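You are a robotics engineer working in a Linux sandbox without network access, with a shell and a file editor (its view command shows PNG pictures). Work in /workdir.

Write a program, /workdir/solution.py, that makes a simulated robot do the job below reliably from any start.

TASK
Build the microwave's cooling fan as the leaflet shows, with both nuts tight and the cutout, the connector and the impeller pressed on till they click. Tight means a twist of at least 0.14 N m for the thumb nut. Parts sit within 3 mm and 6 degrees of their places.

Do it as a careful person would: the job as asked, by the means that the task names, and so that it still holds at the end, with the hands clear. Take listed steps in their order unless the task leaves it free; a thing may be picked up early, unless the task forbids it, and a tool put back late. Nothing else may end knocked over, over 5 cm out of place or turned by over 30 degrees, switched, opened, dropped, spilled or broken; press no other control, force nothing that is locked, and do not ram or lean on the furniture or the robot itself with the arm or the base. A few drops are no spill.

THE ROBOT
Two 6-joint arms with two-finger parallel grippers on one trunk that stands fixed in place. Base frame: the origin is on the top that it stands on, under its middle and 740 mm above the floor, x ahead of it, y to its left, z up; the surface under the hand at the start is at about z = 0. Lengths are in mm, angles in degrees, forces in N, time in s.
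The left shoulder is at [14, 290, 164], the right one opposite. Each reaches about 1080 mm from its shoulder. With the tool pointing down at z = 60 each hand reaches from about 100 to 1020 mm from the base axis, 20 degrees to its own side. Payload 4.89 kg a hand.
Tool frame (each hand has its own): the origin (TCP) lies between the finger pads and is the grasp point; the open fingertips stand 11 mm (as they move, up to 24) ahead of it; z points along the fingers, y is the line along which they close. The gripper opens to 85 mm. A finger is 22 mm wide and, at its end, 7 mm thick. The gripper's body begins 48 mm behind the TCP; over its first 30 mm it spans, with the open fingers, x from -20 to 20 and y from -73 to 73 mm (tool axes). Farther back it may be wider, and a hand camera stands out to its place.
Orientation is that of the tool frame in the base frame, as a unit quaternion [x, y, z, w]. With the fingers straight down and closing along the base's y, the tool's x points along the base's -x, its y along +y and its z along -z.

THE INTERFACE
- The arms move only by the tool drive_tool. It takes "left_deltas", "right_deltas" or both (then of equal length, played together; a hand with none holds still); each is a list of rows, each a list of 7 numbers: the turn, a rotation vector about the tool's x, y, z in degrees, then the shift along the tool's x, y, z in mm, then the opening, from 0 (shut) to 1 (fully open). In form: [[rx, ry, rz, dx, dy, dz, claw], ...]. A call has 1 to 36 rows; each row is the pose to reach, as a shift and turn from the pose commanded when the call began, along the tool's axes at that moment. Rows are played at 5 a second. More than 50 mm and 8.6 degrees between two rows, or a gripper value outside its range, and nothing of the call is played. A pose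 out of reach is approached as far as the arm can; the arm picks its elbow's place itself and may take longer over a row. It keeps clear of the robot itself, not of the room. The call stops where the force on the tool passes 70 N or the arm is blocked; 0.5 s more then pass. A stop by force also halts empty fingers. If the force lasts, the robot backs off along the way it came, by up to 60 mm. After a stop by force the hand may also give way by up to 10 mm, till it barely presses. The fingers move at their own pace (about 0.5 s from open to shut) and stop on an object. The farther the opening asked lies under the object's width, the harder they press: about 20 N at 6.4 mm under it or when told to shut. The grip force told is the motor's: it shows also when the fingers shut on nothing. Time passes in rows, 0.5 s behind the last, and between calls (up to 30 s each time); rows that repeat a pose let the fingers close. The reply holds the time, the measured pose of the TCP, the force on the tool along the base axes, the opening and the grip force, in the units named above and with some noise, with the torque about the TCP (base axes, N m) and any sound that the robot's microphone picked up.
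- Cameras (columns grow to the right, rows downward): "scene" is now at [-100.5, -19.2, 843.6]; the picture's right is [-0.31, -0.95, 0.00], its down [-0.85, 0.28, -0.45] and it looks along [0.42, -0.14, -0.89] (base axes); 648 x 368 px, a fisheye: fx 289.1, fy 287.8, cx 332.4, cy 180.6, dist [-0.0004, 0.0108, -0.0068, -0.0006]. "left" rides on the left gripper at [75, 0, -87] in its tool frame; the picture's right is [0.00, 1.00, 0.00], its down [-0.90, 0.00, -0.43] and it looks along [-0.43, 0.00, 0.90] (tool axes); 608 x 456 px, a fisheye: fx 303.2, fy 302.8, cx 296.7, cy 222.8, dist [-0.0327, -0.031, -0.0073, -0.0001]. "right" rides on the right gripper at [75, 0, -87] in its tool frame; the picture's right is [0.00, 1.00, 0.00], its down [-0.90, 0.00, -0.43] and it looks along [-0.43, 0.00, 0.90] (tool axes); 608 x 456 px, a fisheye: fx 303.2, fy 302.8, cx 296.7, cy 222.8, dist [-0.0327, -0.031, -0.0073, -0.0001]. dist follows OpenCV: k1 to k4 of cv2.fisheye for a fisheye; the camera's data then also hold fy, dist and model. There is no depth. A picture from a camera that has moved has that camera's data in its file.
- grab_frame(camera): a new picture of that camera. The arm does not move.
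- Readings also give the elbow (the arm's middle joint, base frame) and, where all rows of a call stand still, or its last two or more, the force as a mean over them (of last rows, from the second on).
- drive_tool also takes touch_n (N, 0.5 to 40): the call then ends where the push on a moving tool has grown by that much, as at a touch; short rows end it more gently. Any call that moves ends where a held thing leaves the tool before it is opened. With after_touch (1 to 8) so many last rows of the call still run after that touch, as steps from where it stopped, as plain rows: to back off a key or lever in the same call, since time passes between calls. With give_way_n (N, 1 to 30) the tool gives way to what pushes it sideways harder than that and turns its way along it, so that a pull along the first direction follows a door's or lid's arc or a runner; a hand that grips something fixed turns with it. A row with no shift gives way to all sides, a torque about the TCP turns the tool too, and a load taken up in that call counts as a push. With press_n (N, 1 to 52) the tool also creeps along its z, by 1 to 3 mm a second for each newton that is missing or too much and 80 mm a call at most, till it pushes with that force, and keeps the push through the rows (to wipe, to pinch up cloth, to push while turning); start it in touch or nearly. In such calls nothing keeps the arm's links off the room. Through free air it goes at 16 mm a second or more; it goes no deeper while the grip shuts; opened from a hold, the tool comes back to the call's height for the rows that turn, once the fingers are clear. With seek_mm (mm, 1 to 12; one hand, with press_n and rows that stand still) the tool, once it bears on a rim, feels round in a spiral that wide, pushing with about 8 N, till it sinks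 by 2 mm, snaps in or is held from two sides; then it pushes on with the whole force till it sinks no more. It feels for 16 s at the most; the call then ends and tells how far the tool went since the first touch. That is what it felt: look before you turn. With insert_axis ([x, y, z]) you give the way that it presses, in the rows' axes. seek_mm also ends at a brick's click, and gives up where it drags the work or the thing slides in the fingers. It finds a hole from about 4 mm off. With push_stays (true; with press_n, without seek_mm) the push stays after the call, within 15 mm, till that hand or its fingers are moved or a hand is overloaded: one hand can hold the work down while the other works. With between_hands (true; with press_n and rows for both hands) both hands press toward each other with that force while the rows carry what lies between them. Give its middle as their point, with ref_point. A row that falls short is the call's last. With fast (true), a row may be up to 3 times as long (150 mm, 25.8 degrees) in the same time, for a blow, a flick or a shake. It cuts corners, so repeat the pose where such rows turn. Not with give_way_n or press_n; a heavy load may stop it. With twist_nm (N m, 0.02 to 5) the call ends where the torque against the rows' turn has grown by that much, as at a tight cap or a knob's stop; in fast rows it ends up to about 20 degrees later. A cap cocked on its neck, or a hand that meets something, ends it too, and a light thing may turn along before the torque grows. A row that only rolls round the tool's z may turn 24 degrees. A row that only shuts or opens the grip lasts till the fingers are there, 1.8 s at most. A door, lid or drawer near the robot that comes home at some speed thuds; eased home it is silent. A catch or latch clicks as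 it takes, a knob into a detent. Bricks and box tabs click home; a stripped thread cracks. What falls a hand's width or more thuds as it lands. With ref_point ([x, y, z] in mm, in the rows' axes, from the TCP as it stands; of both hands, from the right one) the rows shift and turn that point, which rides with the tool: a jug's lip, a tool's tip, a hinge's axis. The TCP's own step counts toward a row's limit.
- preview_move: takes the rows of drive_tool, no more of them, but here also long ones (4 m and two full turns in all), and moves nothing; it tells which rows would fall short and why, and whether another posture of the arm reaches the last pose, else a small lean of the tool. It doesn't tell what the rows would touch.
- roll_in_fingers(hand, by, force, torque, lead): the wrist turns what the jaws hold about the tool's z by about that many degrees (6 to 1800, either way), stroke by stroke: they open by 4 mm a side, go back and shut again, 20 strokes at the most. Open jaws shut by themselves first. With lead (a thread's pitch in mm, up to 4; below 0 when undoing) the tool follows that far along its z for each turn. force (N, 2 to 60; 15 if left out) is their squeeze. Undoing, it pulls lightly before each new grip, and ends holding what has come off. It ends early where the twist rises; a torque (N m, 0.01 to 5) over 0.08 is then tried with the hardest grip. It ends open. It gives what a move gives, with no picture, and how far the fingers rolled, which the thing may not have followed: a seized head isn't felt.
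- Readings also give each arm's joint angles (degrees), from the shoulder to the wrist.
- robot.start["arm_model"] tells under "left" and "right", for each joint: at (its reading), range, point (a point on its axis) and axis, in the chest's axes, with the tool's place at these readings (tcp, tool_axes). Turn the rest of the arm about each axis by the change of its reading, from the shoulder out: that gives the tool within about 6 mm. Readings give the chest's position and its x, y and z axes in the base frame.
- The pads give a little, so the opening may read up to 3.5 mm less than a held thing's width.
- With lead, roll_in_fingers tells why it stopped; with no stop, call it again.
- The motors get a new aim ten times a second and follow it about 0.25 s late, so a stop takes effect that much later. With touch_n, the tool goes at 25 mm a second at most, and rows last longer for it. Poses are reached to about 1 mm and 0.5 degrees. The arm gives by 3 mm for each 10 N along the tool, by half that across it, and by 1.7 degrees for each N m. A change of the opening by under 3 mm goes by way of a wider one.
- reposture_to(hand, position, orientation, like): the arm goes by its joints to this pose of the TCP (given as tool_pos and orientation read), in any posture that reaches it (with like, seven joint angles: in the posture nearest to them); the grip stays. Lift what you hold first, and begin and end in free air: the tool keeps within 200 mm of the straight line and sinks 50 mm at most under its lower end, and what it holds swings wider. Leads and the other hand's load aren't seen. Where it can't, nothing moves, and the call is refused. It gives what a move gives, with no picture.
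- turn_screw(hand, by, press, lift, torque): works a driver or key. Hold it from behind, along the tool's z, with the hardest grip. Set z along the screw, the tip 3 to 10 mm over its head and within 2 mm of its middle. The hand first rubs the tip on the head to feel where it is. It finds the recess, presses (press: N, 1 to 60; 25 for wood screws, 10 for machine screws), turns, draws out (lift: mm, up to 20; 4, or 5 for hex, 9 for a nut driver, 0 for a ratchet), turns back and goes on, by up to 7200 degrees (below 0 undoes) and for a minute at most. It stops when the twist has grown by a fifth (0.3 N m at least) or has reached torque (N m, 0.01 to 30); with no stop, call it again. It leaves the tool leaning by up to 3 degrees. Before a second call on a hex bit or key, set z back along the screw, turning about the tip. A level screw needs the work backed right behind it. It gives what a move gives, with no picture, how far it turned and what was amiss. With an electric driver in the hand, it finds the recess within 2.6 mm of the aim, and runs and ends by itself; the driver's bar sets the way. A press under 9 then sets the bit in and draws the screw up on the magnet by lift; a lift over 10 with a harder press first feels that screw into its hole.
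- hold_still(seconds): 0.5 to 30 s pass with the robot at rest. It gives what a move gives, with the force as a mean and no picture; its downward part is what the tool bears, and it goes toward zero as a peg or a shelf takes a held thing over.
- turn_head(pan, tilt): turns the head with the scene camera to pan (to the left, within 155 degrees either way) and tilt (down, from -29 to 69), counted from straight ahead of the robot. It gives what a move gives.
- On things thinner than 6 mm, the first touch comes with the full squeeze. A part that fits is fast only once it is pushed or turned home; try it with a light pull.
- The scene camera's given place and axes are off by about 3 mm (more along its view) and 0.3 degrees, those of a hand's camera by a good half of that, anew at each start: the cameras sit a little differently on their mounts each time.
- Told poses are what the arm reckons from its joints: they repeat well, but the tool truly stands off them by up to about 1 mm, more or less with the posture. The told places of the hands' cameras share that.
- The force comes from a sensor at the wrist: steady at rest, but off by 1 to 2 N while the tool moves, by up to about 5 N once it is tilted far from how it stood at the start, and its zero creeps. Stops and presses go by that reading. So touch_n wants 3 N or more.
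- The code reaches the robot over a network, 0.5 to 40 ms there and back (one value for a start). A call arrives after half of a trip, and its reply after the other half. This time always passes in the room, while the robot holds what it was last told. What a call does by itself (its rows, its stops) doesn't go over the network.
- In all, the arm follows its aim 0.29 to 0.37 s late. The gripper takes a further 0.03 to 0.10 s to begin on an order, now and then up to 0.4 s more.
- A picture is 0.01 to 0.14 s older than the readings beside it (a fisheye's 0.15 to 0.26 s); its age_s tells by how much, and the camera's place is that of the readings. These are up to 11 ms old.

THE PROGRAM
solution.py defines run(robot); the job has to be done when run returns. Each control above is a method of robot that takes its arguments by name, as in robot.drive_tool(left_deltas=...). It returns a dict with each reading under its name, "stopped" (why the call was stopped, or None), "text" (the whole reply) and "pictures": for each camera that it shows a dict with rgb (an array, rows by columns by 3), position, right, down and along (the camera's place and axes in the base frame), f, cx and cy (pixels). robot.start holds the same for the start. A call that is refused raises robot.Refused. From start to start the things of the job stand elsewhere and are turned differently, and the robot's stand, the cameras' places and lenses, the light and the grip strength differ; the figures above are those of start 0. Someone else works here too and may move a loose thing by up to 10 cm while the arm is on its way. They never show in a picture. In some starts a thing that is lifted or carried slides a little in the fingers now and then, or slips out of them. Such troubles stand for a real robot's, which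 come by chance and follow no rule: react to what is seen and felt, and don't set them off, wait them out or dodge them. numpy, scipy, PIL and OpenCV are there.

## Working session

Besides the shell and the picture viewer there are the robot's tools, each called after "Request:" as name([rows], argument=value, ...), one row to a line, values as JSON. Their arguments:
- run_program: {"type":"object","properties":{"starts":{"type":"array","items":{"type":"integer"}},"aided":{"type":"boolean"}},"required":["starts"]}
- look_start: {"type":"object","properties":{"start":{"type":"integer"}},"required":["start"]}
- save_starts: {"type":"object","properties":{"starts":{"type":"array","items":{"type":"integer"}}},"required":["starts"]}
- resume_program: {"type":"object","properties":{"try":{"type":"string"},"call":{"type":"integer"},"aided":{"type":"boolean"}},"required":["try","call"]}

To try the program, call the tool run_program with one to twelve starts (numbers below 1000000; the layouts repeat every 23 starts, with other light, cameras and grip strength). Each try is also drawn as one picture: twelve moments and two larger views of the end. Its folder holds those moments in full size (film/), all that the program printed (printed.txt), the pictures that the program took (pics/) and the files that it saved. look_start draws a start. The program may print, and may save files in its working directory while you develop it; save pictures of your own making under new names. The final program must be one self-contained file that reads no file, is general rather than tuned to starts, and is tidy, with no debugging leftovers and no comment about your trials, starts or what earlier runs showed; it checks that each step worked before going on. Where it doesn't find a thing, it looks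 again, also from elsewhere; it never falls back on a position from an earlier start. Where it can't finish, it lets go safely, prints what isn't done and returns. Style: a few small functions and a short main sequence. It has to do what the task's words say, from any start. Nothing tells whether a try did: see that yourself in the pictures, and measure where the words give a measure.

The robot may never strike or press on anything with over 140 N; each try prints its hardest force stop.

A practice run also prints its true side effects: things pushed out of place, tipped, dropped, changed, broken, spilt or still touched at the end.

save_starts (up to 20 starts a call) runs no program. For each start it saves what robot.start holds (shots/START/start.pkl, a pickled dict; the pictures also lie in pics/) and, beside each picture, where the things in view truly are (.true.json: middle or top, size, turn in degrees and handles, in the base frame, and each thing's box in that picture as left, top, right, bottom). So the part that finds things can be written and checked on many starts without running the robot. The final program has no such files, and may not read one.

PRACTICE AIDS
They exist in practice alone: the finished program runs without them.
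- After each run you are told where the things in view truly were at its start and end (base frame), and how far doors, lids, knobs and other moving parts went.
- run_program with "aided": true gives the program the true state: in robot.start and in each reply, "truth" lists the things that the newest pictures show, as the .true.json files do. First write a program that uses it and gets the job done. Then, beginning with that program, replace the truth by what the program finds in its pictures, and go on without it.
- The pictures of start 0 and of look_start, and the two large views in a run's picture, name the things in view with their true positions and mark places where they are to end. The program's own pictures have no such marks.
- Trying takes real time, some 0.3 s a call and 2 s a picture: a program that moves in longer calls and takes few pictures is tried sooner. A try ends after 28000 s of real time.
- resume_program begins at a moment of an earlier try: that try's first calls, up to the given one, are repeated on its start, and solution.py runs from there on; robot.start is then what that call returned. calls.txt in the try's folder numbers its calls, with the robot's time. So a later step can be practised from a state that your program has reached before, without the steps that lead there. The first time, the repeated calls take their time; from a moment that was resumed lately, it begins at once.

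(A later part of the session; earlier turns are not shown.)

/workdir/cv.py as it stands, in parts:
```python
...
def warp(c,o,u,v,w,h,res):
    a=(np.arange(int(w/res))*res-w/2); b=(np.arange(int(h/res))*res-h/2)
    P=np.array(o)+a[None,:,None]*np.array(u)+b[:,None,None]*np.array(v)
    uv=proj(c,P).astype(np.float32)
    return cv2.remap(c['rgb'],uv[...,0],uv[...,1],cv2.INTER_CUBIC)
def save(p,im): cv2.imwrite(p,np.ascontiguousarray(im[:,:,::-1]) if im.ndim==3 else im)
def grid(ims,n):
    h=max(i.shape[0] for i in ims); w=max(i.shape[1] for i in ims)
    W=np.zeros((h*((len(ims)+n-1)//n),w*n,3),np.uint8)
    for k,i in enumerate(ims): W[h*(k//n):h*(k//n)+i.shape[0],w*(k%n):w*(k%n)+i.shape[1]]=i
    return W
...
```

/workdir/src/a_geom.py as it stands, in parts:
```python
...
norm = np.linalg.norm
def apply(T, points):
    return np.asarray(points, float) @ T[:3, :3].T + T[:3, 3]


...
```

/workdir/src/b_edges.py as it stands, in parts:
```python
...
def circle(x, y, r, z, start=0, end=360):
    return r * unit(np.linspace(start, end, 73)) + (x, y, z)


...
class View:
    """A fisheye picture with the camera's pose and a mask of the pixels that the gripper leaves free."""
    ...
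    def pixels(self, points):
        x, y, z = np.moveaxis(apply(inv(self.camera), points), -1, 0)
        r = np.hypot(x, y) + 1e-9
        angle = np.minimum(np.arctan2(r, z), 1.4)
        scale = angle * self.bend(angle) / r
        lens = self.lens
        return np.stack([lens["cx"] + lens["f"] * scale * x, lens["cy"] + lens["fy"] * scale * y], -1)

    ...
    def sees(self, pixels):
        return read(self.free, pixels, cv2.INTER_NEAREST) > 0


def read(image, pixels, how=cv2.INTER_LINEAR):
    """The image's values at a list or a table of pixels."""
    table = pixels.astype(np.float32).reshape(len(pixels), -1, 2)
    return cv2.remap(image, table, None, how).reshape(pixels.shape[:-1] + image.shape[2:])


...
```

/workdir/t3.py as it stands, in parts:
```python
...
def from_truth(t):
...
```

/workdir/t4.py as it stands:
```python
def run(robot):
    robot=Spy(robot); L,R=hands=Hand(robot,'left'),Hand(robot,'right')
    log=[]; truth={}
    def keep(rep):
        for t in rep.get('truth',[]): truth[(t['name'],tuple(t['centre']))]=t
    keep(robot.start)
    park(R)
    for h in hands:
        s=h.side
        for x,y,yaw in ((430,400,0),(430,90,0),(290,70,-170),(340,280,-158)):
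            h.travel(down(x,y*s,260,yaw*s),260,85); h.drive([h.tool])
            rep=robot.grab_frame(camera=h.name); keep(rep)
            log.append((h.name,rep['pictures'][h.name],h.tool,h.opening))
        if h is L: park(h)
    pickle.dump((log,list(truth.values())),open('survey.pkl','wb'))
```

Request:
run_program(starts=[12,13,14,15,16,17,18,19,20,21,22], aided=true)

```text
start 12: the program ran to its end; ended at 42 s after 26 calls; force stops 0; side effects: none; picture: runs/012_start12/film.png
truly, at the start (base frame, mm): stator middle [333.0, 222.0, 17.0], turned -40.0 degrees; rotor middle [288.0, 84.0, 38.0], turned -143.0 degrees; bearing bridge middle [77.0, -166.0, 4.0], turned -148.0 degrees; bronze bush middle [182.0, 156.0, 6.0], turned 95.0 degrees; bearing bridge middle [138.0, 45.0, 4.0], turned -170.0 degrees; bronze bush middle [237.0, -101.0, 6.0], turned -39.0 degrees; nylon spacer middle [412.0, -244.0, 6.0], turned 70.0 degrees; nylon spacer middle [191.0, -332.0, 6.0], turned 59.0 degrees; nylon spacer middle [432.0, -159.0, 6.0], turned 162.0 degrees; fan shroud middle [130.0, -670.0, 52.0], turned 80.0 degrees; thumb nut middle [155.0, -226.0, 8.0], turned 18.0 degrees; thumb nut middle [409.0, -286.0, 8.0], turned -47.0 degrees; thermal cutout middle [192.0, -427.0, 9.0], turned -69.0 degrees; motor connector middle [373.0, -424.0, 9.0], turned -34.0 degrees; impeller middle [372.0, -516.0, 20.0], turned -145.0 degrees; leaflet middle [585.0, -112.0, 133.0], turned -94.0 degrees
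truly, at the end (base frame, mm): stator middle [333.0, 222.0, 17.0], turned -40.0 degrees; rotor middle [288.0, 84.0, 38.0], turned -143.0 degrees; bearing bridge middle [77.0, -166.0, 4.0], turned -148.0 degrees; bronze bush middle [182.0, 156.0, 6.0], turned 95.0 degrees; bearing bridge middle [138.0, 45.0, 4.0], turned -170.0 degrees; bronze bush middle [237.0, -101.0, 6.0], turned -39.0 degrees; nylon spacer middle [412.0, -244.0, 6.0], turned 70.0 degrees; nylon spacer middle [191.0, -332.0, 6.0], turned 59.0 degrees; nylon spacer middle [432.0, -159.0, 6.0], turned 162.0 degrees; nylon spacer middle [22.0, -89.0, 6.0], turned -44.0 degrees; fan shroud middle [130.0, -670.0, 52.0], turned 80.0 degrees; thumb nut middle [155.0, -226.0, 8.0], turned 18.0 degrees; thumb nut middle [409.0, -286.0, 8.0], turned -47.0 degrees; thermal cutout middle [192.0, -427.0, 9.0], turned -69.0 degrees; motor connector middle [373.0, -424.0, 9.0], turned -34.0 degrees; impeller middle [372.0, -516.0, 20.0], turned -145.0 degrees

start 13: the program ran to its end; ended at 43 s after 26 calls; force stops 0; side effects: none; picture: runs/012_start13/film.png
truly, at the start (base frame, mm): stator middle [247.0, 131.0, 17.0], turned -65.0 degrees; rotor middle [289.0, -81.0, 38.0], turned 126.0 degrees; bearing bridge middle [423.0, -144.0, 4.0], turned 84.0 degrees; bronze bush middle [231.0, -103.0, 6.0], turned -147.0 degrees; bearing bridge middle [237.0, 277.0, 4.0], turned -142.0 degrees; bronze bush middle [311.0, 253.0, 6.0], turned -82.0 degrees; nylon spacer middle [170.0, -274.0, 6.0], turned -25.0 degrees; nylon spacer middle [471.0, -99.0, 6.0], turned -126.0 degrees; nylon spacer middle [87.0, -210.0, 6.0], turned -79.0 degrees; nylon spacer middle [88.0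, 204.0, 6.0], turned -58.0 degrees; fan shroud middle [340.0, -701.0, 52.0], turned 31.0 degrees; thumb nut middle [145.0, -222.0, 8.0], turned 40.0 degrees; thumb nut middle [292.0, -356.0, 8.0], turned -107.0 degrees; thermal cutout middle [175.0, -323.0, 9.0], turned 18.0 degrees; motor connector middle [384.0, -372.0, 9.0], turned 177.0 degrees; impeller middle [427.0, -481.0, 20.0], turned -97.0 degrees
truly, at the end (base frame, mm): stator middle [247.0, 131.0, 17.0], turned -65.0 degrees; rotor middle [289.0, -81.0, 38.0], turned 126.0 degrees; bearing bridge middle [423.0, -144.0, 4.0], turned 84.0 degrees; bronze bush middle [231.0, -103.0, 6.0], turned -147.0 degrees; bearing bridge middle [237.0, 277.0, 4.0], turned -142.0 degrees; bronze bush middle [311.0, 253.0, 6.0], turned -82.0 degrees; nylon spacer middle [170.0, -274.0, 6.0], turned -25.0 degrees; nylon spacer middle [471.0, -99.0, 6.0], turned -126.0 degrees; nylon spacer middle [87.0, -210.0, 6.0], turned -79.0 degrees; nylon spacer middle [88.0, 204.0, 6.0], turned -58.0 degrees; fan shroud middle [340.0, -701.0, 52.0], turned 31.0 degrees; thumb nut middle [145.0, -222.0, 8.0], turned 40.0 degrees; thumb nut middle [292.0, -356.0, 8.0], turned -107.0 degrees; thermal cutout middle [175.0, -323.0, 9.0], turned 18.0 degrees; motor connector middle [384.0, -372.0, 9.0], turned 177.0 degrees; impeller middle [427.0, -481.0, 20.0], turned -97.0 degrees

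start 14: the program ran to its end; ended at 41 s after 26 calls; force stops 0; side effects: none; picture: runs/012_start14/film.png
truly, at the start (base frame, mm): stator middle [506.0, 421.0, 17.0], turned 179.0 degrees; rotor middle [234.0, 443.0, 38.0], turned 110.0 degrees; bearing bridge middle [92.0, 83.0, 4.0], turned 11.0 degrees; bronze bush middle [301.0, 569.0, 6.0], turned -152.0 degrees; bearing bridge middle [105.0, 253.0, 4.0], turned 152.0 degrees; bronze bush middle [251.0, 537.0, 6.0], turned -173.0 degrees; nylon spacer middle [455.0, 33.0, 6.0], turned 168.0 degrees; nylon spacer middle [317.0, 213.0, 6.0], turned 142.0 degrees; nylon spacer middle [283.0, 489.0, 6.0], turned 176.0 degrees; fan shroud middle [243.0, -426.0, 52.0], turned -111.0 degrees; thumb nut middle [404.0, 172.0, 8.0], turned -157.0 degrees; thumb nut middle [251.0, -159.0, 8.0], turned -133.0 degrees; thermal cutout middle [411.0, -189.0, 9.0], turned -113.0 degrees; motor connector middle [454.0, 132.0, 9.0], turned -106.0 degrees; impeller middle [172.0, -44.0, 20.0], turned -46.0 degrees; leaflet middle [599.0, -43.0, 133.0], turned -85.0 degrees
truly, at the end (base frame, mm): stator middle [506.0, 421.0, 17.0], turned 179.0 degrees; rotor middle [234.0, 443.0, 38.0], turned 110.0 degrees; bearing bridge middle [92.0, 83.0, 4.0], turned 11.0 degrees; bronze bush middle [301.0, 569.0, 6.0], turned -152.0 degrees; bearing bridge middle [105.0, 253.0, 4.0], turned 152.0 degrees; bronze bush middle [251.0, 537.0, 6.0], turned -173.0 degrees; nylon spacer middle [455.0, 33.0, 6.0], turned 168.0 degrees; nylon spacer middle [317.0, 213.0, 6.0], turned 142.0 degrees; nylon spacer middle [283.0, 489.0, 6.0], turned 176.0 degrees; nylon spacer middle [42.0, 226.0, 6.0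], turned 162.0 degrees; fan shroud middle [243.0, -426.0, 52.0], turned -111.0 degrees; thumb nut middle [404.0, 172.0, 8.0], turned -157.0 degrees; thumb nut middle [251.0, -159.0, 8.0], turned -133.0 degrees; thermal cutout middle [411.0, -189.0, 9.0], turned -113.0 degrees; motor connector middle [454.0, 132.0, 9.0], turned -106.0 degrees; impeller middle [172.0, -44.0, 20.0], turned -46.0 degrees

start 15: the program ran to its end; ended at 41 s after 26 calls; force stops 0; side effects: none; picture: runs/012_start15/film.png
truly, at the start (base frame, mm): stator middle [194.0, -98.0, 18.0], turned 23.0 degrees; rotor middle [275.0, 118.0, 38.0], turned 157.0 degrees; bearing bridge middle [429.0, -187.0, 4.0], turned 159.0 degrees; bronze bush middle [289.0, 30.0, 6.0], turned 136.0 degrees; bearing bridge middle [197.0, 229.0, 4.0], turned -43.0 degrees; bronze bush middle [151.0, 164.0, 6.0], turned -48.0 degrees; nylon spacer middle [502.0, -51.0, 6.0], turned -42.0 degrees; nylon spacer middle [127.0, 21.0, 6.0], turned -164.0 degrees; nylon spacer middle [269.0, -39.0, 6.0], turned 172.0 degrees; nylon spacer middle [74.0, 67.0, 6.0], turned -115.0 degrees; fan shroud middle [161.0, -673.0, 52.0], turned -25.0 degrees; thumb nut middle [187.0, -39.0, 8.0], turned 72.0 degrees; thumb nut middle [234.0, -386.0, 8.0], turned -32.0 degrees; thermal cutout middle [411.0, -285.0, 9.0], turned -78.0 degrees; motor connector middle [463.0, -136.0, 9.0], turned 165.0 degrees; impeller middle [429.0, -596.0, 20.0], turned -160.0 degrees
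truly, at the end (base frame, mm): stator middle [194.0, -98.0, 18.0], turned 23.0 degrees; rotor middle [275.0, 118.0, 38.0], turned 157.0 degrees; bearing bridge middle [429.0, -187.0, 4.0], turned 159.0 degrees; bronze bush middle [289.0, 30.0, 6.0], turned 136.0 degrees; bearing bridge middle [197.0, 229.0, 4.0], turned -43.0 degrees; bronze bush middle [151.0, 164.0, 6.0], turned -48.0 degrees; nylon spacer middle [502.0, -51.0, 6.0], turned -42.0 degrees; nylon spacer middle [127.0, 21.0, 6.0], turned -164.0 degrees; nylon spacer middle [269.0, -39.0, 6.0], turned 172.0 degrees; nylon spacer middle [74.0, 67.0, 6.0], turned -115.0 degrees; fan shroud middle [161.0, -673.0, 52.0], turned -25.0 degrees; thumb nut middle [234.0, -386.0, 8.0], turned -32.0 degrees; thermal cutout middle [411.0, -285.0, 9.0], turned -78.0 degrees; motor connector middle [463.0, -136.0, 9.0], turned 165.0 degrees; impeller middle [429.0, -596.0, 20.0], turned -160.0 degrees; motor lead middle [430.0, -249.0, 7.0]

start 16: the program ran to its end; ended at 43 s after 26 calls; force stops 0; side effects: none; picture: runs/012_start16/film.png
truly, at the start (base frame, mm): stator middle [325.0, 1.0, 29.0], turned 2.0 degrees; rotor middle [153.0, 247.0, 38.0], turned 29.0 degrees; bearing bridge middle [228.0, 46.0, 4.0], turned 72.0 degrees; bronze bush middle [415.0, -13.0, 6.0], turned 81.0 degrees; bearing bridge middle [89.0, 43.0, 4.0], turned 94.0 degrees; bronze bush middle [165.0, 215.0, 6.0], turned -46.0 degrees; nylon spacer middle [178.0, -70.0, 6.0], turned 176.0 degrees; nylon spacer middle [432.0, -174.0, 6.0], turned -133.0 degrees; nylon spacer middle [151.0, -140.0, 6.0], turned 32.0 degrees; nylon spacer middle [244.0, 258.0, 6.0], turned 33.0 degrees;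 fan shroud middle [204.0, -591.0, 52.0], turned 70.0 degrees; thumb nut middle [119.0, -87.0, 8.0], turned 130.0 degrees; thumb nut middle [133.0, -295.0, 8.0], turned 160.0 degrees; thermal cutout middle [171.0, -397.0, 9.0], turned 5.0 degrees; motor connector middle [178.0, -267.0, 9.0], turned -29.0 degrees; impeller middle [404.0, -389.0, 20.0], turned -19.0 degrees
truly, at the end (base frame, mm): stator middle [325.0, 1.0, 29.0], turned 2.0 degrees; rotor middle [153.0, 247.0, 38.0], turned 29.0 degrees; bearing bridge middle [228.0, 46.0, 4.0], turned 72.0 degrees; bronze bush middle [415.0, -13.0, 6.0], turned 81.0 degrees; bearing bridge middle [89.0, 43.0, 4.0], turned 94.0 degrees; bronze bush middle [165.0, 215.0, 6.0], turned -46.0 degrees; nylon spacer middle [178.0, -70.0, 6.0], turned 176.0 degrees; nylon spacer middle [432.0, -174.0, 6.0], turned -133.0 degrees; nylon spacer middle [151.0, -140.0, 6.0], turned 32.0 degrees; nylon spacer middle [244.0, 258.0, 6.0], turned 33.0 degrees; fan shroud middle [204.0, -591.0, 52.0], turned 70.0 degrees; thumb nut middle [119.0, -87.0, 8.0], turned 130.0 degrees; thumb nut middle [133.0, -295.0, 8.0], turned 160.0 degrees; thermal cutout middle [171.0, -397.0, 9.0], turned 5.0 degrees; motor connector middle [178.0, -267.0, 9.0], turned -29.0 degrees; impeller middle [404.0, -389.0, 20.0], turned -19.0 degrees

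start 17: the program ran to its end; ended at 41 s after 26 calls; force stops 0; side effects: none; picture: runs/012_start17/film.png
truly, at the start (base frame, mm): stator middle [352.0, 148.0, 27.0], turned -67.0 degrees; rotor middle [180.0, 34.0, 38.0], turned -9.0 degrees; bearing bridge middle [104.0, -34.0, 4.0], turned -113.0 degrees; bronze bush middle [515.0, 169.0, 6.0], turned 148.0 degrees; bearing bridge middle [371.0, 352.0, 4.0], turned 152.0 degrees; bronze bush middle [138.0, 320.0, 6.0], turned 82.0 degrees; nylon spacer middle [452.0, 269.0, 6.0], turned 34.0 degrees; nylon spacer middle [266.0, 6.0, 6.0], turned 108.0 degrees; nylon spacer middle [191.0, -14.0, 6.0], turned 104.0 degrees; fan shroud middle [207.0, -588.0, 52.0], turned 154.0 degrees; thumb nut middle [156.0, -160.0, 8.0], turned 147.0 degrees; thumb nut middle [240.0, -290.0, 8.0], turned 72.0 degrees; thermal cutout middle [421.0, -54.0, 9.0], turned -5.0 degrees; motor connector middle [439.0, -92.0, 9.0], turned 104.0 degrees; impeller middle [326.0, -419.0, 30.0], turned -81.0 degrees; leaflet middle [597.0, -140.0, 133.0], turned -94.0 degrees
truly, at the end (base frame, mm): stator middle [352.0, 148.0, 27.0], turned -67.0 degrees; rotor middle [180.0, 34.0, 38.0], turned -9.0 degrees; bearing bridge middle [104.0, -34.0, 4.0], turned -113.0 degrees; bronze bush middle [515.0, 169.0, 6.0], turned 148.0 degrees; bearing bridge middle [371.0, 352.0, 4.0], turned 152.0 degrees; bronze bush middle [138.0, 320.0, 6.0], turned 82.0 degrees; nylon spacer middle [452.0, 269.0, 6.0], turned 34.0 degrees; nylon spacer middle [266.0, 6.0, 6.0], turned 108.0 degrees; nylon spacer middle [30.0, 108.0, 6.0], turned 172.0 degrees; fan shroud middle [207.0, -588.0, 52.0], turned 154.0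 degrees; thumb nut middle [156.0, -160.0, 8.0], turned 147.0 degrees; thumb nut middle [240.0, -290.0, 8.0], turned 72.0 degrees; thermal cutout middle [421.0, -54.0, 9.0], turned -5.0 degrees; motor connector middle [439.0, -92.0, 9.0], turned 104.0 degrees; impeller middle [326.0, -419.0, 30.0], turned -81.0 degrees; motor lead middle [399.0, -172.0, 18.0]

start 18: the program ran to its end; ended at 40 s after 26 calls; force stops 0; side effects: none; picture: runs/012_start18/film.png
truly, at the start (base frame, mm): stator middle [182.0, 78.0, 17.0], turned -147.0 degrees; rotor middle [335.0, 278.0, 38.0], turned -41.0 degrees; bearing bridge middle [147.0, 285.0, 4.0], turned -15.0 degrees; bronze bush middle [481.0, 181.0, 6.0], turned 136.0 degrees; bearing bridge middle [288.0, 284.0, 4.0], turned -42.0 degrees; bronze bush middle [146.0, 159.0, 6.0], turned -126.0 degrees; nylon spacer middle [517.0, 274.0, 6.0], turned -41.0 degrees; nylon spacer middle [120.0, -102.0, 6.0], turned -151.0 degrees; nylon spacer middle [480.0, 231.0, 6.0], turned 141.0 degrees; nylon spacer middle [302.0, 69.0, 6.0], turned 15.0 degrees; fan shroud middle [229.0, -642.0, 52.0], turned 11.0 degrees; thumb nut middle [427.0, -322.0, 8.0], turned 128.0 degrees; thumb nut middle [143.0, -276.0, 8.0], turned 134.0 degrees; thermal cutout middle [316.0, -264.0, 9.0], turned -54.0 degrees; motor connector middle [395.0, -35.0, 9.0], turned -143.0 degrees; impeller middle [321.0, -378.0, 30.0], turned -72.0 degrees
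truly, at the end (base frame, mm): stator middle [182.0, 78.0, 17.0], turned -147.0 degrees; rotor middle [335.0, 278.0, 38.0], turned -41.0 degrees; bearing bridge middle [147.0, 285.0, 4.0], turned -15.0 degrees; bronze bush middle [481.0, 181.0, 6.0], turned 136.0 degrees; bearing bridge middle [288.0, 284.0, 4.0], turned -42.0 degrees; bronze bush middle [146.0, 159.0, 6.0], turned -126.0 degrees; nylon spacer middle [517.0, 274.0, 6.0], turned -41.0 degrees; nylon spacer middle [120.0, -102.0, 6.0], turned -151.0 degrees; nylon spacer middle [480.0, 231.0, 6.0], turned 141.0 degrees; nylon spacer middle [302.0, 69.0, 6.0], turned 15.0 degrees; fan shroud middle [229.0, -642.0, 52.0], turned 11.0 degrees; thumb nut middle [427.0, -322.0, 8.0], turned 128.0 degrees; thumb nut middle [143.0, -276.0, 8.0], turned 134.0 degrees; thermal cutout middle [316.0, -264.0, 9.0], turned -54.0 degrees; motor connector middle [395.0, -35.0, 9.0], turned -143.0 degrees; impeller middle [321.0, -378.0, 30.0], turned -72.0 degrees

start 19: the program ran to its end; ended at 40 s after 26 calls; force stops 0; side effects: none; picture: runs/012_start19/film.png
truly, at the start (base frame, mm): stator middle [287.0, 269.0, 17.0], turned -48.0 degrees; rotor middle [168.0, 345.0, 38.0], turned 81.0 degrees; bearing bridge middle [250.0, 42.0, 4.0], turned -53.0 degrees; bronze bush middle [140.0, -121.0, 6.0], turned -71.0 degrees; bearing bridge middle [165.0, 59.0, 4.0], turned 88.0 degrees; bronze bush middle [197.0, 306.0, 6.0], turned -29.0 degrees; nylon spacer middle [265.0, -260.0, 6.0], turned 73.0 degrees; nylon spacer middle [499.0, -4.0, 6.0], turned -7.0 degrees; nylon spacer middle [191.0, 183.0, 6.0], turned -178.0 degrees; nylon spacer middle [218.0, 348.0,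 6.0], turned 93.0 degrees; fan shroud middle [248.0, -594.0, 52.0], turned 124.0 degrees; thumb nut middle [271.0, -308.0, 8.0], turned -12.0 degrees; thermal cutout middle [192.0, -441.0, 9.0], turned 149.0 degrees; motor connector middle [457.0, -179.0, 9.0], turned 170.0 degrees; impeller middle [391.0, -381.0, 20.0], turned 179.0 degrees; leaflet middle [632.0, -165.0, 133.0], turned -91.0 degrees
truly, at the end (base frame, mm): stator middle [287.0, 269.0, 17.0], turned -48.0 degrees; rotor middle [168.0, 345.0, 38.0], turned 81.0 degrees; bearing bridge middle [250.0, 42.0, 4.0], turned -53.0 degrees; bronze bush middle [140.0, -121.0, 6.0], turned -71.0 degrees; bearing bridge middle [165.0, 59.0, 4.0], turned 88.0 degrees; bronze bush middle [197.0, 306.0, 6.0], turned -29.0 degrees; nylon spacer middle [265.0, -260.0, 6.0], turned 73.0 degrees; nylon spacer middle [499.0, -4.0, 6.0], turned -7.0 degrees; nylon spacer middle [191.0, 183.0, 6.0], turned -178.0 degrees; nylon spacer middle [218.0, 348.0, 6.0], turned 93.0 degrees; fan shroud middle [248.0, -594.0, 52.0], turned 124.0 degrees; thumb nut middle [60.0, -315.0, 8.0], turned 25.0 degrees; thumb nut middle [271.0, -308.0, 8.0], turned -12.0 degrees; thermal cutout middle [192.0, -441.0, 9.0], turned 149.0 degrees; motor connector middle [457.0, -179.0, 9.0], turned 170.0 degrees; impeller middle [391.0, -381.0, 20.0], turned 179.0 degrees

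start 20: the program ran to its end; ended at 41 s after 26 calls; force stops 0; side effects: none; picture: runs/012_start20/film.png
truly, at the start (base frame, mm): stator middle [416.0, -142.0, 22.0], turned 99.0 degrees; rotor middle [209.0, 163.0, 38.0], turned 110.0 degrees; bearing bridge middle [299.0, 40.0, 4.0], turned 95.0 degrees; bronze bush middle [473.0, 105.0, 6.0], turned -85.0 degrees; bearing bridge middle [237.0, 282.0, 4.0], turned 120.0 degrees; bronze bush middle [133.0, -11.0, 6.0], turned -14.0 degrees; nylon spacer middle [480.0, -86.0, 6.0], turned -115.0 degrees; nylon spacer middle [383.0, -170.0, 6.0], turned -18.0 degrees; nylon spacer middle [138.0, 90.0, 6.0], turned 95.0 degrees; fan shroud middle [322.0, -556.0, 52.0], turned 92.0 degrees; thumb nut middle [214.0, 43.0, 8.0], turned 137.0 degrees; thumb nut middle [157.0, -276.0, 8.0], turned -135.0 degrees; thermal cutout middle [176.0, -434.0, 9.0], turned -64.0 degrees; motor connector middle [256.0, -366.0, 9.0], turned -155.0 degrees; impeller middle [190.0, -130.0, 21.0], turned -22.0 degrees; leaflet middle [645.0, 3.0, 133.0], turned -92.0 degrees
truly, at the end (base frame, mm): stator middle [416.0, -142.0, 22.0], turned 99.0 degrees; rotor middle [209.0, 163.0, 38.0], turned 110.0 degrees; bearing bridge middle [299.0, 40.0, 4.0], turned 95.0 degrees; bronze bush middle [473.0, 105.0, 6.0], turned -85.0 degrees; bearing bridge middle [237.0, 282.0, 4.0], turned 120.0 degrees; bronze bush middle [133.0, -11.0, 6.0], turned -14.0 degrees; nylon spacer middle [480.0, -86.0, 6.0], turned -115.0 degrees; nylon spacer middle [138.0, 90.0, 6.0], turned 95.0 degrees; nylon spacer middle [54.0, 212.0, 6.0], turned 88.0 degrees; fan shroud middle [322.0, -556.0, 52.0], turned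 92.0 degrees; thumb nut middle [214.0, 43.0, 8.0], turned 137.0 degrees; thumb nut middle [157.0, -276.0, 8.0], turned -135.0 degrees; thermal cutout middle [176.0, -434.0, 9.0], turned -64.0 degrees; motor connector middle [256.0, -366.0, 9.0], turned -155.0 degrees; impeller middle [190.0, -130.0, 21.0], turned -22.0 degrees; motor lead middle [328.0, -306.0, 7.0]

start 21: the program ran to its end; ended at 39 s after 26 calls; force stops 0; side effects: none; picture: runs/012_start21/film.png
truly, at the start (base frame, mm): stator middle [348.0, 286.0, 30.0], turned 27.0 degrees; rotor middle [261.0, 343.0, 38.0], turned 117.0 degrees; bearing bridge middle [410.0, -51.0, 4.0], turned 140.0 degrees; bronze bush middle [103.0, 91.0, 6.0], turned 91.0 degrees; bearing bridge middle [201.0, 457.0, 4.0], turned 97.0 degrees; bronze bush middle [275.0, 412.0, 6.0], turned 153.0 degrees; nylon spacer middle [408.0, 41.0, 6.0], turned -125.0 degrees; nylon spacer middle [121.0, 171.0, 6.0], turned 13.0 degrees; nylon spacer middle [139.0, 95.0, 6.0], turned -82.0 degrees; nylon spacer middle [223.0, 114.0, 6.0], turned 150.0 degrees; fan shroud middle [363.0, -441.0, 52.0], turned -9.0 degrees; thumb nut middle [209.0, 165.0, 8.0], turned -53.0 degrees; thumb nut middle [89.0, -113.0, 8.0], turned 108.0 degrees; thermal cutout middle [240.0, -236.0, 9.0], turned -60.0 degrees; motor connector middle [384.0, -171.0, 9.0], turned -48.0 degrees; impeller middle [396.0, -268.0, 20.0], turned 6.0 degrees
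truly, at the end (base frame, mm): stator middle [348.0, 286.0, 30.0], turned 27.0 degrees; rotor middle [261.0, 343.0, 38.0], turned 117.0 degrees; bearing bridge middle [410.0, -51.0, 4.0], turned 140.0 degrees; bronze bush middle [103.0, 91.0, 6.0], turned 91.0 degrees; bearing bridge middle [201.0, 457.0, 4.0], turned 97.0 degrees; bronze bush middle [275.0, 412.0, 6.0], turned 153.0 degrees; nylon spacer middle [408.0, 41.0, 6.0], turned -125.0 degrees; nylon spacer middle [121.0, 171.0, 6.0], turned 13.0 degrees; nylon spacer middle [139.0, 95.0, 6.0], turned -82.0 degrees; nylon spacer middle [223.0, 114.0, 6.0], turned 150.0 degrees; fan shroud middle [363.0, -441.0, 52.0], turned -9.0 degrees; thumb nut middle [209.0, 165.0, 8.0], turned -53.0 degrees; thumb nut middle [89.0, -113.0, 8.0], turned 108.0 degrees; thermal cutout middle [240.0, -236.0, 9.0], turned -60.0 degrees; motor connector middle [384.0, -171.0, 9.0], turned -48.0 degrees; impeller middle [396.0, -268.0, 20.0], turned 6.0 degrees

start 22: the program ran to its end; ended at 41 s after 26 calls; force stops 0; side effects: none; picture: runs/012_start22/film.png
truly, at the start (base frame, mm): stator middle [220.0, 60.0, 17.0], turned -166.0 degrees; rotor middle [235.0, 375.0, 38.0], turned -115.0 degrees; bearing bridge middle [507.0, 130.0, 4.0], turned -93.0 degrees; bronze bush middle [238.0, 200.0, 6.0], turned -92.0 degrees; bearing bridge middle [429.0, -116.0, 4.0], turned -55.0 degrees; bronze bush middle [164.0, 237.0, 6.0], turned 150.0 degrees; nylon spacer middle [170.0, 335.0, 6.0], turned 73.0 degrees; nylon spacer middle [330.0, 269.0, 6.0], turned 129.0 degrees; nylon spacer middle [295.0, 46.0, 6.0], turned -93.0 degrees; nylon spacer middle [446.0, -28.0, 6.0], turned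 160.0 degrees; fan shroud middle [134.0, -595.0, 52.0], turned 84.0 degrees; thumb nut middle [398.0, -317.0, 8.0], turned -84.0 degrees; thumb nut middle [418.0, -201.0, 8.0], turned -142.0 degrees; thermal cutout middle [343.0, -267.0, 9.0], turned 66.0 degrees; motor connector middle [373.0, -323.0, 9.0], turned 30.0 degrees; impeller middle [382.0, -509.0, 20.0], turned 10.0 degrees
truly, at the end (base frame, mm): stator middle [220.0, 60.0, 17.0], turned -166.0 degrees; rotor middle [235.0, 375.0, 38.0], turned -115.0 degrees; bearing bridge middle [507.0, 130.0, 4.0], turned -93.0 degrees; bronze bush middle [238.0, 200.0, 6.0], turned -92.0 degrees; bearing bridge middle [429.0, -116.0, 4.0], turned -55.0 degrees; bronze bush middle [164.0, 237.0, 6.0], turned 150.0 degrees; nylon spacer middle [170.0, 335.0, 6.0], turned 73.0 degrees; nylon spacer middle [330.0, 269.0, 6.0], turned 129.0 degrees; nylon spacer middle [295.0, 46.0, 6.0], turned -93.0 degrees; nylon spacer middle [446.0, -28.0, 6.0], turned 160.0 degrees; fan shroud middle [134.0, -595.0, 52.0], turned 84.0 degrees; thumb nut middle [398.0, -317.0, 8.0], turned -84.0 degrees; thumb nut middle [418.0, -201.0, 8.0], turned -142.0 degrees; thermal cutout middle [343.0, -267.0, 9.0], turned 66.0 degrees; motor connector middle [373.0, -323.0, 9.0], turned 30.0 degrees; impeller middle [382.0, -509.0, 20.0], turned 10.0 degrees
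```

```bash
cd /workdir; mkdir -p sv; for s in $(seq 0 22); do cp runs/01[12]_start$s/survey.pkl sv/$s.pkl; done
cat > off.py <<'EOF'
import pickle,glob,sys,time
exec(''.join(open(f).read() for f in sorted(glob.glob('/workdir/src/[a-y]_*.py'))))
exec(open('/workdir/dev.py').read())
import cv
def load(s):
    log,truth=pickle.load(open(f'/workdir/sv/{s}.pkl','rb'))
    return [View(p,tool=t,opening=o) for _,p,t,o in log],truth
EOF
python3 - <<'EOF'
exec(open('/workdir/off.py').read())
vs,tr=load(11)
cv.save('/workdir/v/a.png',cv.grid([cv2.resize(v.image.astype(np.uint8)[::-1,::-1],(380,285),interpolation=cv2.INTER_AREA) for v in vs],4))
for s in range(23):
    vs,tr=load(s); print(s,sum(t['name'] in 'stator rotor bearing bridge bronze bush nylon spacer fan shroud thumb nut thermal cutout motor connector impeller' for t in tr),[(t['name'],t['centre'][:2],t.get('yaw')) for t in tr if t['name'] in('leaflet','motor rest')])
EOF
```

```text
0 16 []
1 16 []
2 16 []
3 16 [('motor rest', [392.0, 102.0], -88.0), ('leaflet', [609.0, -116.0], -90.0)]
4 16 [('leaflet', [635.0, -228.0], -96.0), ('motor rest', [388.0, 115.0], -90.0)]
5 16 [('leaflet', [630.0, -121.0], -85.0)]
6 16 []
7 16 [('motor rest', [384.0, 177.0], -94.0)]
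8 16 [('leaflet', [640.0, -51.0], -89.0), ('motor rest', [375.0, 197.0], -97.0)]
9 16 [('leaflet', [573.0, -234.0], -89.0), ('motor rest', [388.0, 115.0], -90.0)]
10 16 []
11 16 [('leaflet', [638.0, -173.0], -98.0), ('motor rest', [388.0, 115.0], -90.0)]
12 16 [('leaflet', [585.0, -112.0], -94.0), ('motor rest', [388.0, 15.0], -90.0)]
13 16 [('motor rest', [388.0, 15.0], -90.0)]
14 16 [('leaflet', [599.0, -43.0], -85.0), ('motor rest', [414.0, 317.0], -99.0)]
15 16 [('motor rest', [388.0, 15.0], -90.0)]
16 16 []
17 16 [('leaflet', [597.0, -140.0], -94.0), ('motor rest', [286.0, 173.0], -66.0)]
18 16 []
19 16 [('leaflet', [632.0, -165.0], -91.0), ('motor rest', [388.0, 115.0], -90.0)]
20 16 [('leaflet', [645.0, 3.0], -92.0), ('motor rest', [388.0, 115.0], -90.0)]
21 16 [('motor rest', [343.0, 275.0], -62.0)]
22 16 []
```

View /workdir/v/a.png

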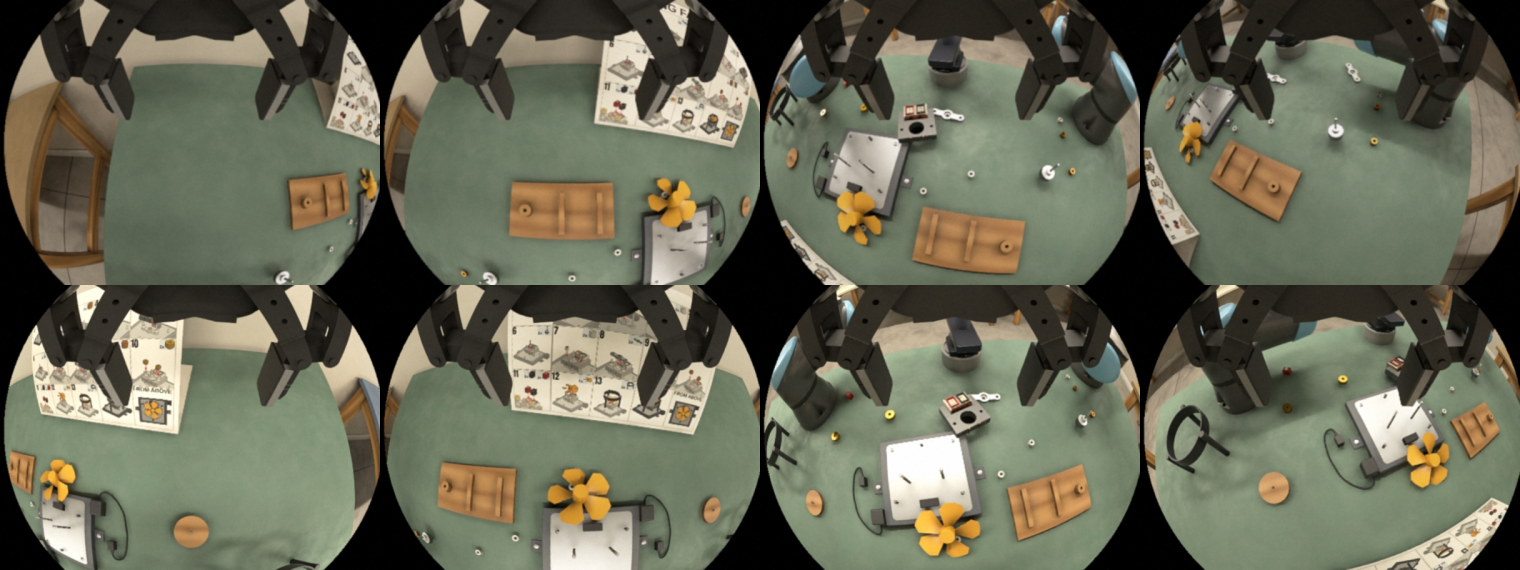

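```bash
cd /workdir
cat > e1.py <<'EOF'
exec(open('/workdir/off.py').read())
def grid(z,res=1.5):
    x,y=np.meshgrid(np.arange(680,-60,-res),np.arange(680,-800,-res),indexing='ij')
    return np.stack([x,y,np.full_like(x,z)],-1)
ims=[]
for s in (2,17):
    vs,tr=load(s); P=grid(6); C=[];W=[]
    for v in vs:
        px=v.pixels(P); c=read(v.image,px); d=P-v.camera[:3,3]; r=norm(d,axis=-1)
        w=v.sees(px)*(-d[...,2]/r)**4*(r<620)
        lc=np.log(c+8); mat=np.median(lc[w>0.3],0); C.append(lc-mat); W.append(w)
    C=np.array(C);W=np.array(W)
    mean=(C*W[...,None]).sum(0)/(W.sum(0)[...,None]+1e-6)
    ch=C-C.mean(-1,keepdims=True)
    off=np.clip(norm(ch,axis=-1)/0.15,0,1)
    occ=(off*W).sum(0)/(W.sum(0)+1e-6)
    ims.append(np.hstack([(np.exp(mean+mat)-8).clip(0,255).astype(np.uint8),np.repeat((occ*255).astype(np.uint8)[...,None],3,2)]))
cv.save('v/a.png',cv2.resize(np.vstack(ims),None,fx=.8,fy=.8,interpolation=cv2.INTER_AREA))
EOF
python3 e1.py
```

```text
(no output)
```

View /workdir/v/a.png

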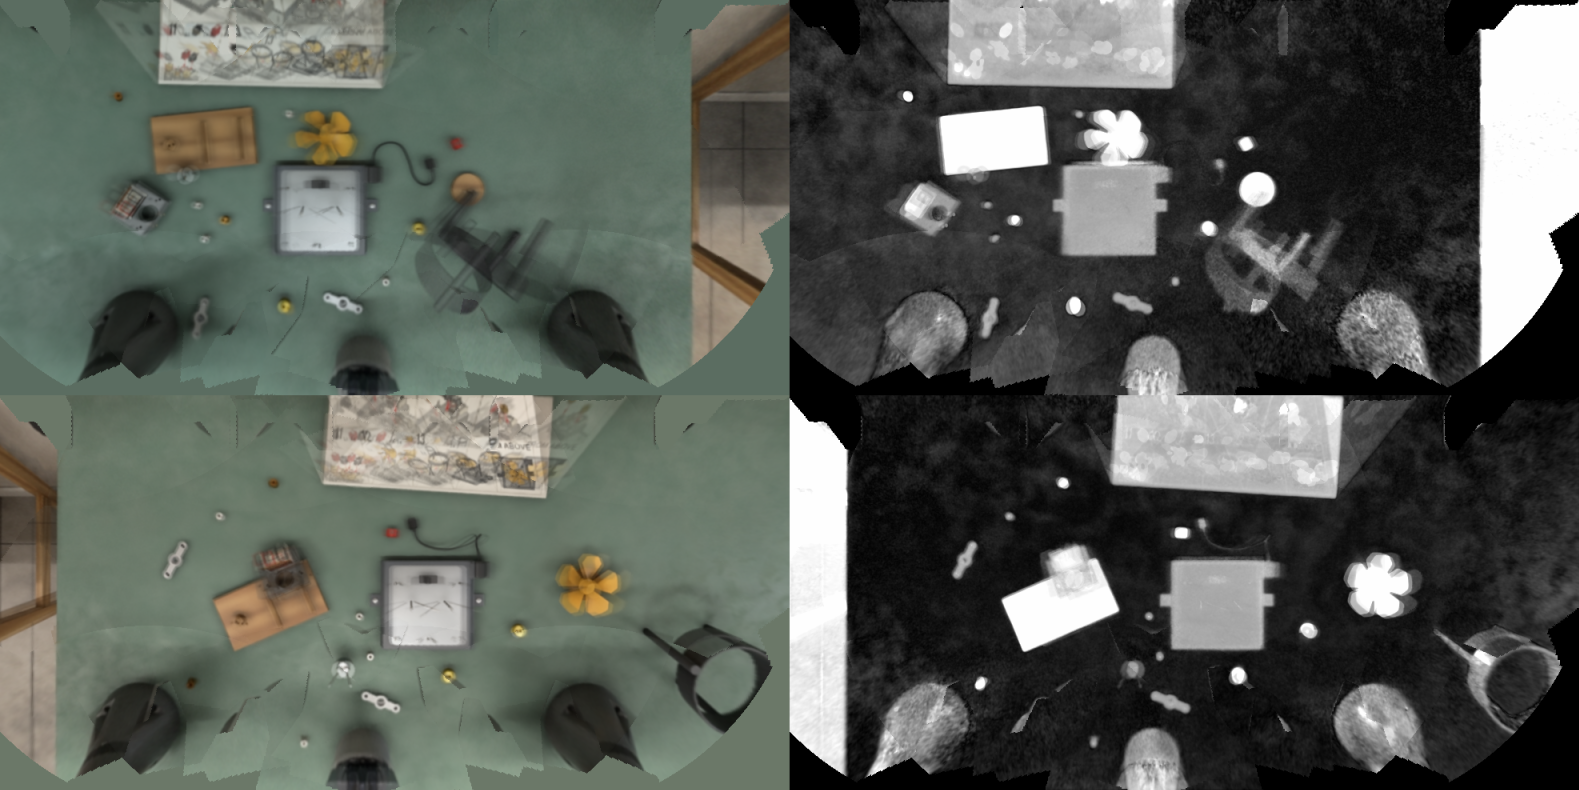

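```bash
cd /workdir; cat > e2.py <<'EOF'
exec(open('/workdir/off.py').read())
src=open('t3.py').read(); exec(src[src.index('KINDS='):src.index('STEPS=')])
def grid(z,res=8):
    x,y=np.meshgrid(np.arange(680,-60,-res),np.arange(680,-800,-res),indexing='ij')
    return np.stack([x,y,np.full_like(x,z)],-1)
D={}; mats=[]
ring=lambda r,z: circle(0,0,r,z)[::6]
PR={'nylon spacer':ring(4.3,12),'bronze bush':ring(4.8,12),'thumb nut':ring(6.5,15),'thermal cutout':ring(3,12),'motor connector':ring(3,12),'bearing bridge':np.vstack([ring(10,8),[(0,19,8),(0,-19,8)]]),
 'rotor':ring(11,33),'impeller':ring(8,38),'fan shroud':ring(60,92),'stator':np.array([(x,y,16) for x in (-15,15) for y in (-22,22,-32,32)])}
for s in range(23):
    vs,tr=load(s)
    for v in vs:
        P=grid(0); px=v.pixels(P); d=P-v.camera[:3,3]; w=v.sees(px)*(-d[...,2]/norm(d,axis=-1))**4
        lc=np.log(v.image+8); mat=np.median(read(lc,px)[w>.3],0); mats.append(mat)
        def add(n,Q):
            u=v.pixels(Q); d=Q-v.camera[:3,3]; ok=v.sees(u)&(-d[:,2]/norm(d,axis=1)>.72)
            c=(read(lc,u)-mat)[ok]; D.setdefault(n,[]).append(np.c_[c[:,0]-c[:,1],c[:,2]-c[:,1],c[:,1]])
        for t in tr:
            if t['name'] in PR and (t.get('tilt',0)<1 or t['name']=='stator'):
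                T=from_truth(t).T; add(t['name'],apply(T,PR[t['name']]))
                if t['name']=='stator': add('red socket',apply(T,[(41,11.5,24),(41,3.5,28),(41,19.5,28),(31,11.5,28)])); add('black socket',apply(T,[(41,-11.5,24),(41,-3.5,28),(41,-19.5,28)])); add('bore',apply(T,[(0,0,16),(4,0,16)]))
                if t['name']=='nylon spacer': add('mat',apply(T,ring(22,0)))
                if t['name']=='impeller': add('blade',apply(T,ring(42,20)))
            if t['name']=='motor rest': add('wood',ring(35,0)+t['centre'])
mats=np.array(mats); print('mat',np.percentile(np.c_[mats[:,0]-mats[:,1],mats[:,2]-mats[:,1],np.exp(mats[:,1])],[0,50,100],axis=0))
for n,c in D.items():
    c=np.vstack(c); print(f'{n:16s}',len(c),*[np.percentile(c[:,i],[3,15,50,85,97]) for i in range(3)])
EOF
python3 e2.py
```

```text
mat [[ -0.17  -0.24 102.12]
 [ -0.1   -0.15 135.02]
 [  0.15  -0.07 200.52]]
stator           683 [0.08 0.1  0.12 0.15 0.18] [0.03 0.07 0.1  0.12 0.14] [-0.55 -0.37  0.01  0.21  0.34]
red socket       304 [0.12 0.17 0.31 0.6  0.83] [-0.07 -0.01  0.02  0.05  0.1 ] [-0.99 -0.48  0.01  0.34  0.46]
black socket     231 [0.1  0.13 0.16 0.2  0.38] [-0.02  0.    0.03  0.05  0.08] [-0.68 -0.38  0.1   0.37  0.5 ]
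bore             167 [-0.06 -0.02  0.02  0.32  0.44] [-0.23 -0.11  0.01  0.05  0.08] [-2.2  -1.86 -1.37 -0.85 -0.55]
rotor            954 [0.04 0.08 0.11 0.14 0.18] [0.01 0.07 0.1  0.14 0.19] [-0.26  0.01  0.39  0.6   0.68]
bearing bridge   1966 [0.04 0.08 0.11 0.14 0.16] [0.05 0.07 0.1  0.13 0.16] [-0.28  0.04  0.3   0.53  0.61]
bronze bush      1886 [0.07 0.18 0.34 0.47 0.58] [-0.76 -0.53 -0.34 -0.15 -0.05] [-0.88 -0.5  -0.13  0.22  0.37]
nylon spacer     3932 [0.01 0.06 0.11 0.14 0.16] [0.   0.04 0.07 0.09 0.12] [-0.3   0.03  0.29  0.44  0.51]
mat              4142 [-0.05 -0.04 -0.02 -0.    0.03] [-0.02 -0.    0.01  0.02  0.03] [-0.29 -0.08  0.    0.09  0.16]
fan shroud       211 [0.04 0.06 0.1  0.13 0.16] [0.   0.03 0.07 0.1  0.12] [-1.34 -1.13 -0.85 -0.5  -0.2 ]
thumb nut        1591 [0.07 0.12 0.26 0.37 0.41] [-0.96 -0.84 -0.55 -0.15  0.07] [-0.78 -0.45  0.21  0.55  0.65]
thermal cutout   960 [0.14 0.27 0.57 0.92 1.09] [-0.03  0.01  0.05  0.1   0.14] [-0.99 -0.61 -0.25  0.17  0.47]
motor connector  1391 [0.09 0.12 0.15 0.17 0.18] [0.04 0.08 0.1  0.11 0.13] [-1.15 -0.83 -0.71 -0.55 -0.28]
impeller         452 [0.19 0.25 0.35 0.41 0.43] [-0.85 -0.81 -0.71 -0.46 -0.33] [-0.06  0.21  0.3   0.36  0.43]
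blade            504 [0.02 0.12 0.34 0.42 0.46] [-0.86 -0.82 -0.52 -0.13 -0.01] [-0.67 -0.34  0.17  0.35  0.43]
wood             999 [0.15 0.36 0.38 0.4  0.43] [-0.29 -0.27 -0.25 -0.2   0.08] [-0.54 -0.17 -0.03  0.08  0.14]
```

```bash
cd /workdir; python3 - <<'EOF'
import pickle,sys,numpy as np,cv2
sys.path.insert(0,'/workdir')
import cv
log=pickle.load(open('/workdir/runs/005_start3/log.pkl','rb'))
ims=[]
for k,(c,w) in {35:((441,-449,20),150),36:((441,-449,20),150),37:((441,-449,20),150),33:((273,-269,8),40),14:((419,119,48),100),27:((182,244,4),90),30:((415,-162,9),50),38:((190,-587,52),190)}.items():
    p=log[k][4]; p={kk:(np.array(v) if isinstance(v,list) else v) for kk,v in p.items()}
    d=np.array(c)-p['position']; d/=np.linalg.norm(d); u=np.cross(d,[0,0,1]); u/=np.linalg.norm(u); v=np.cross(d,u)
    ims.append(cv.warp(p,c,u,v,w,w,w/330))
cv.save('/workdir/v/a.png',cv.grid(ims,4))
EOF
```

```text
(no output)
```

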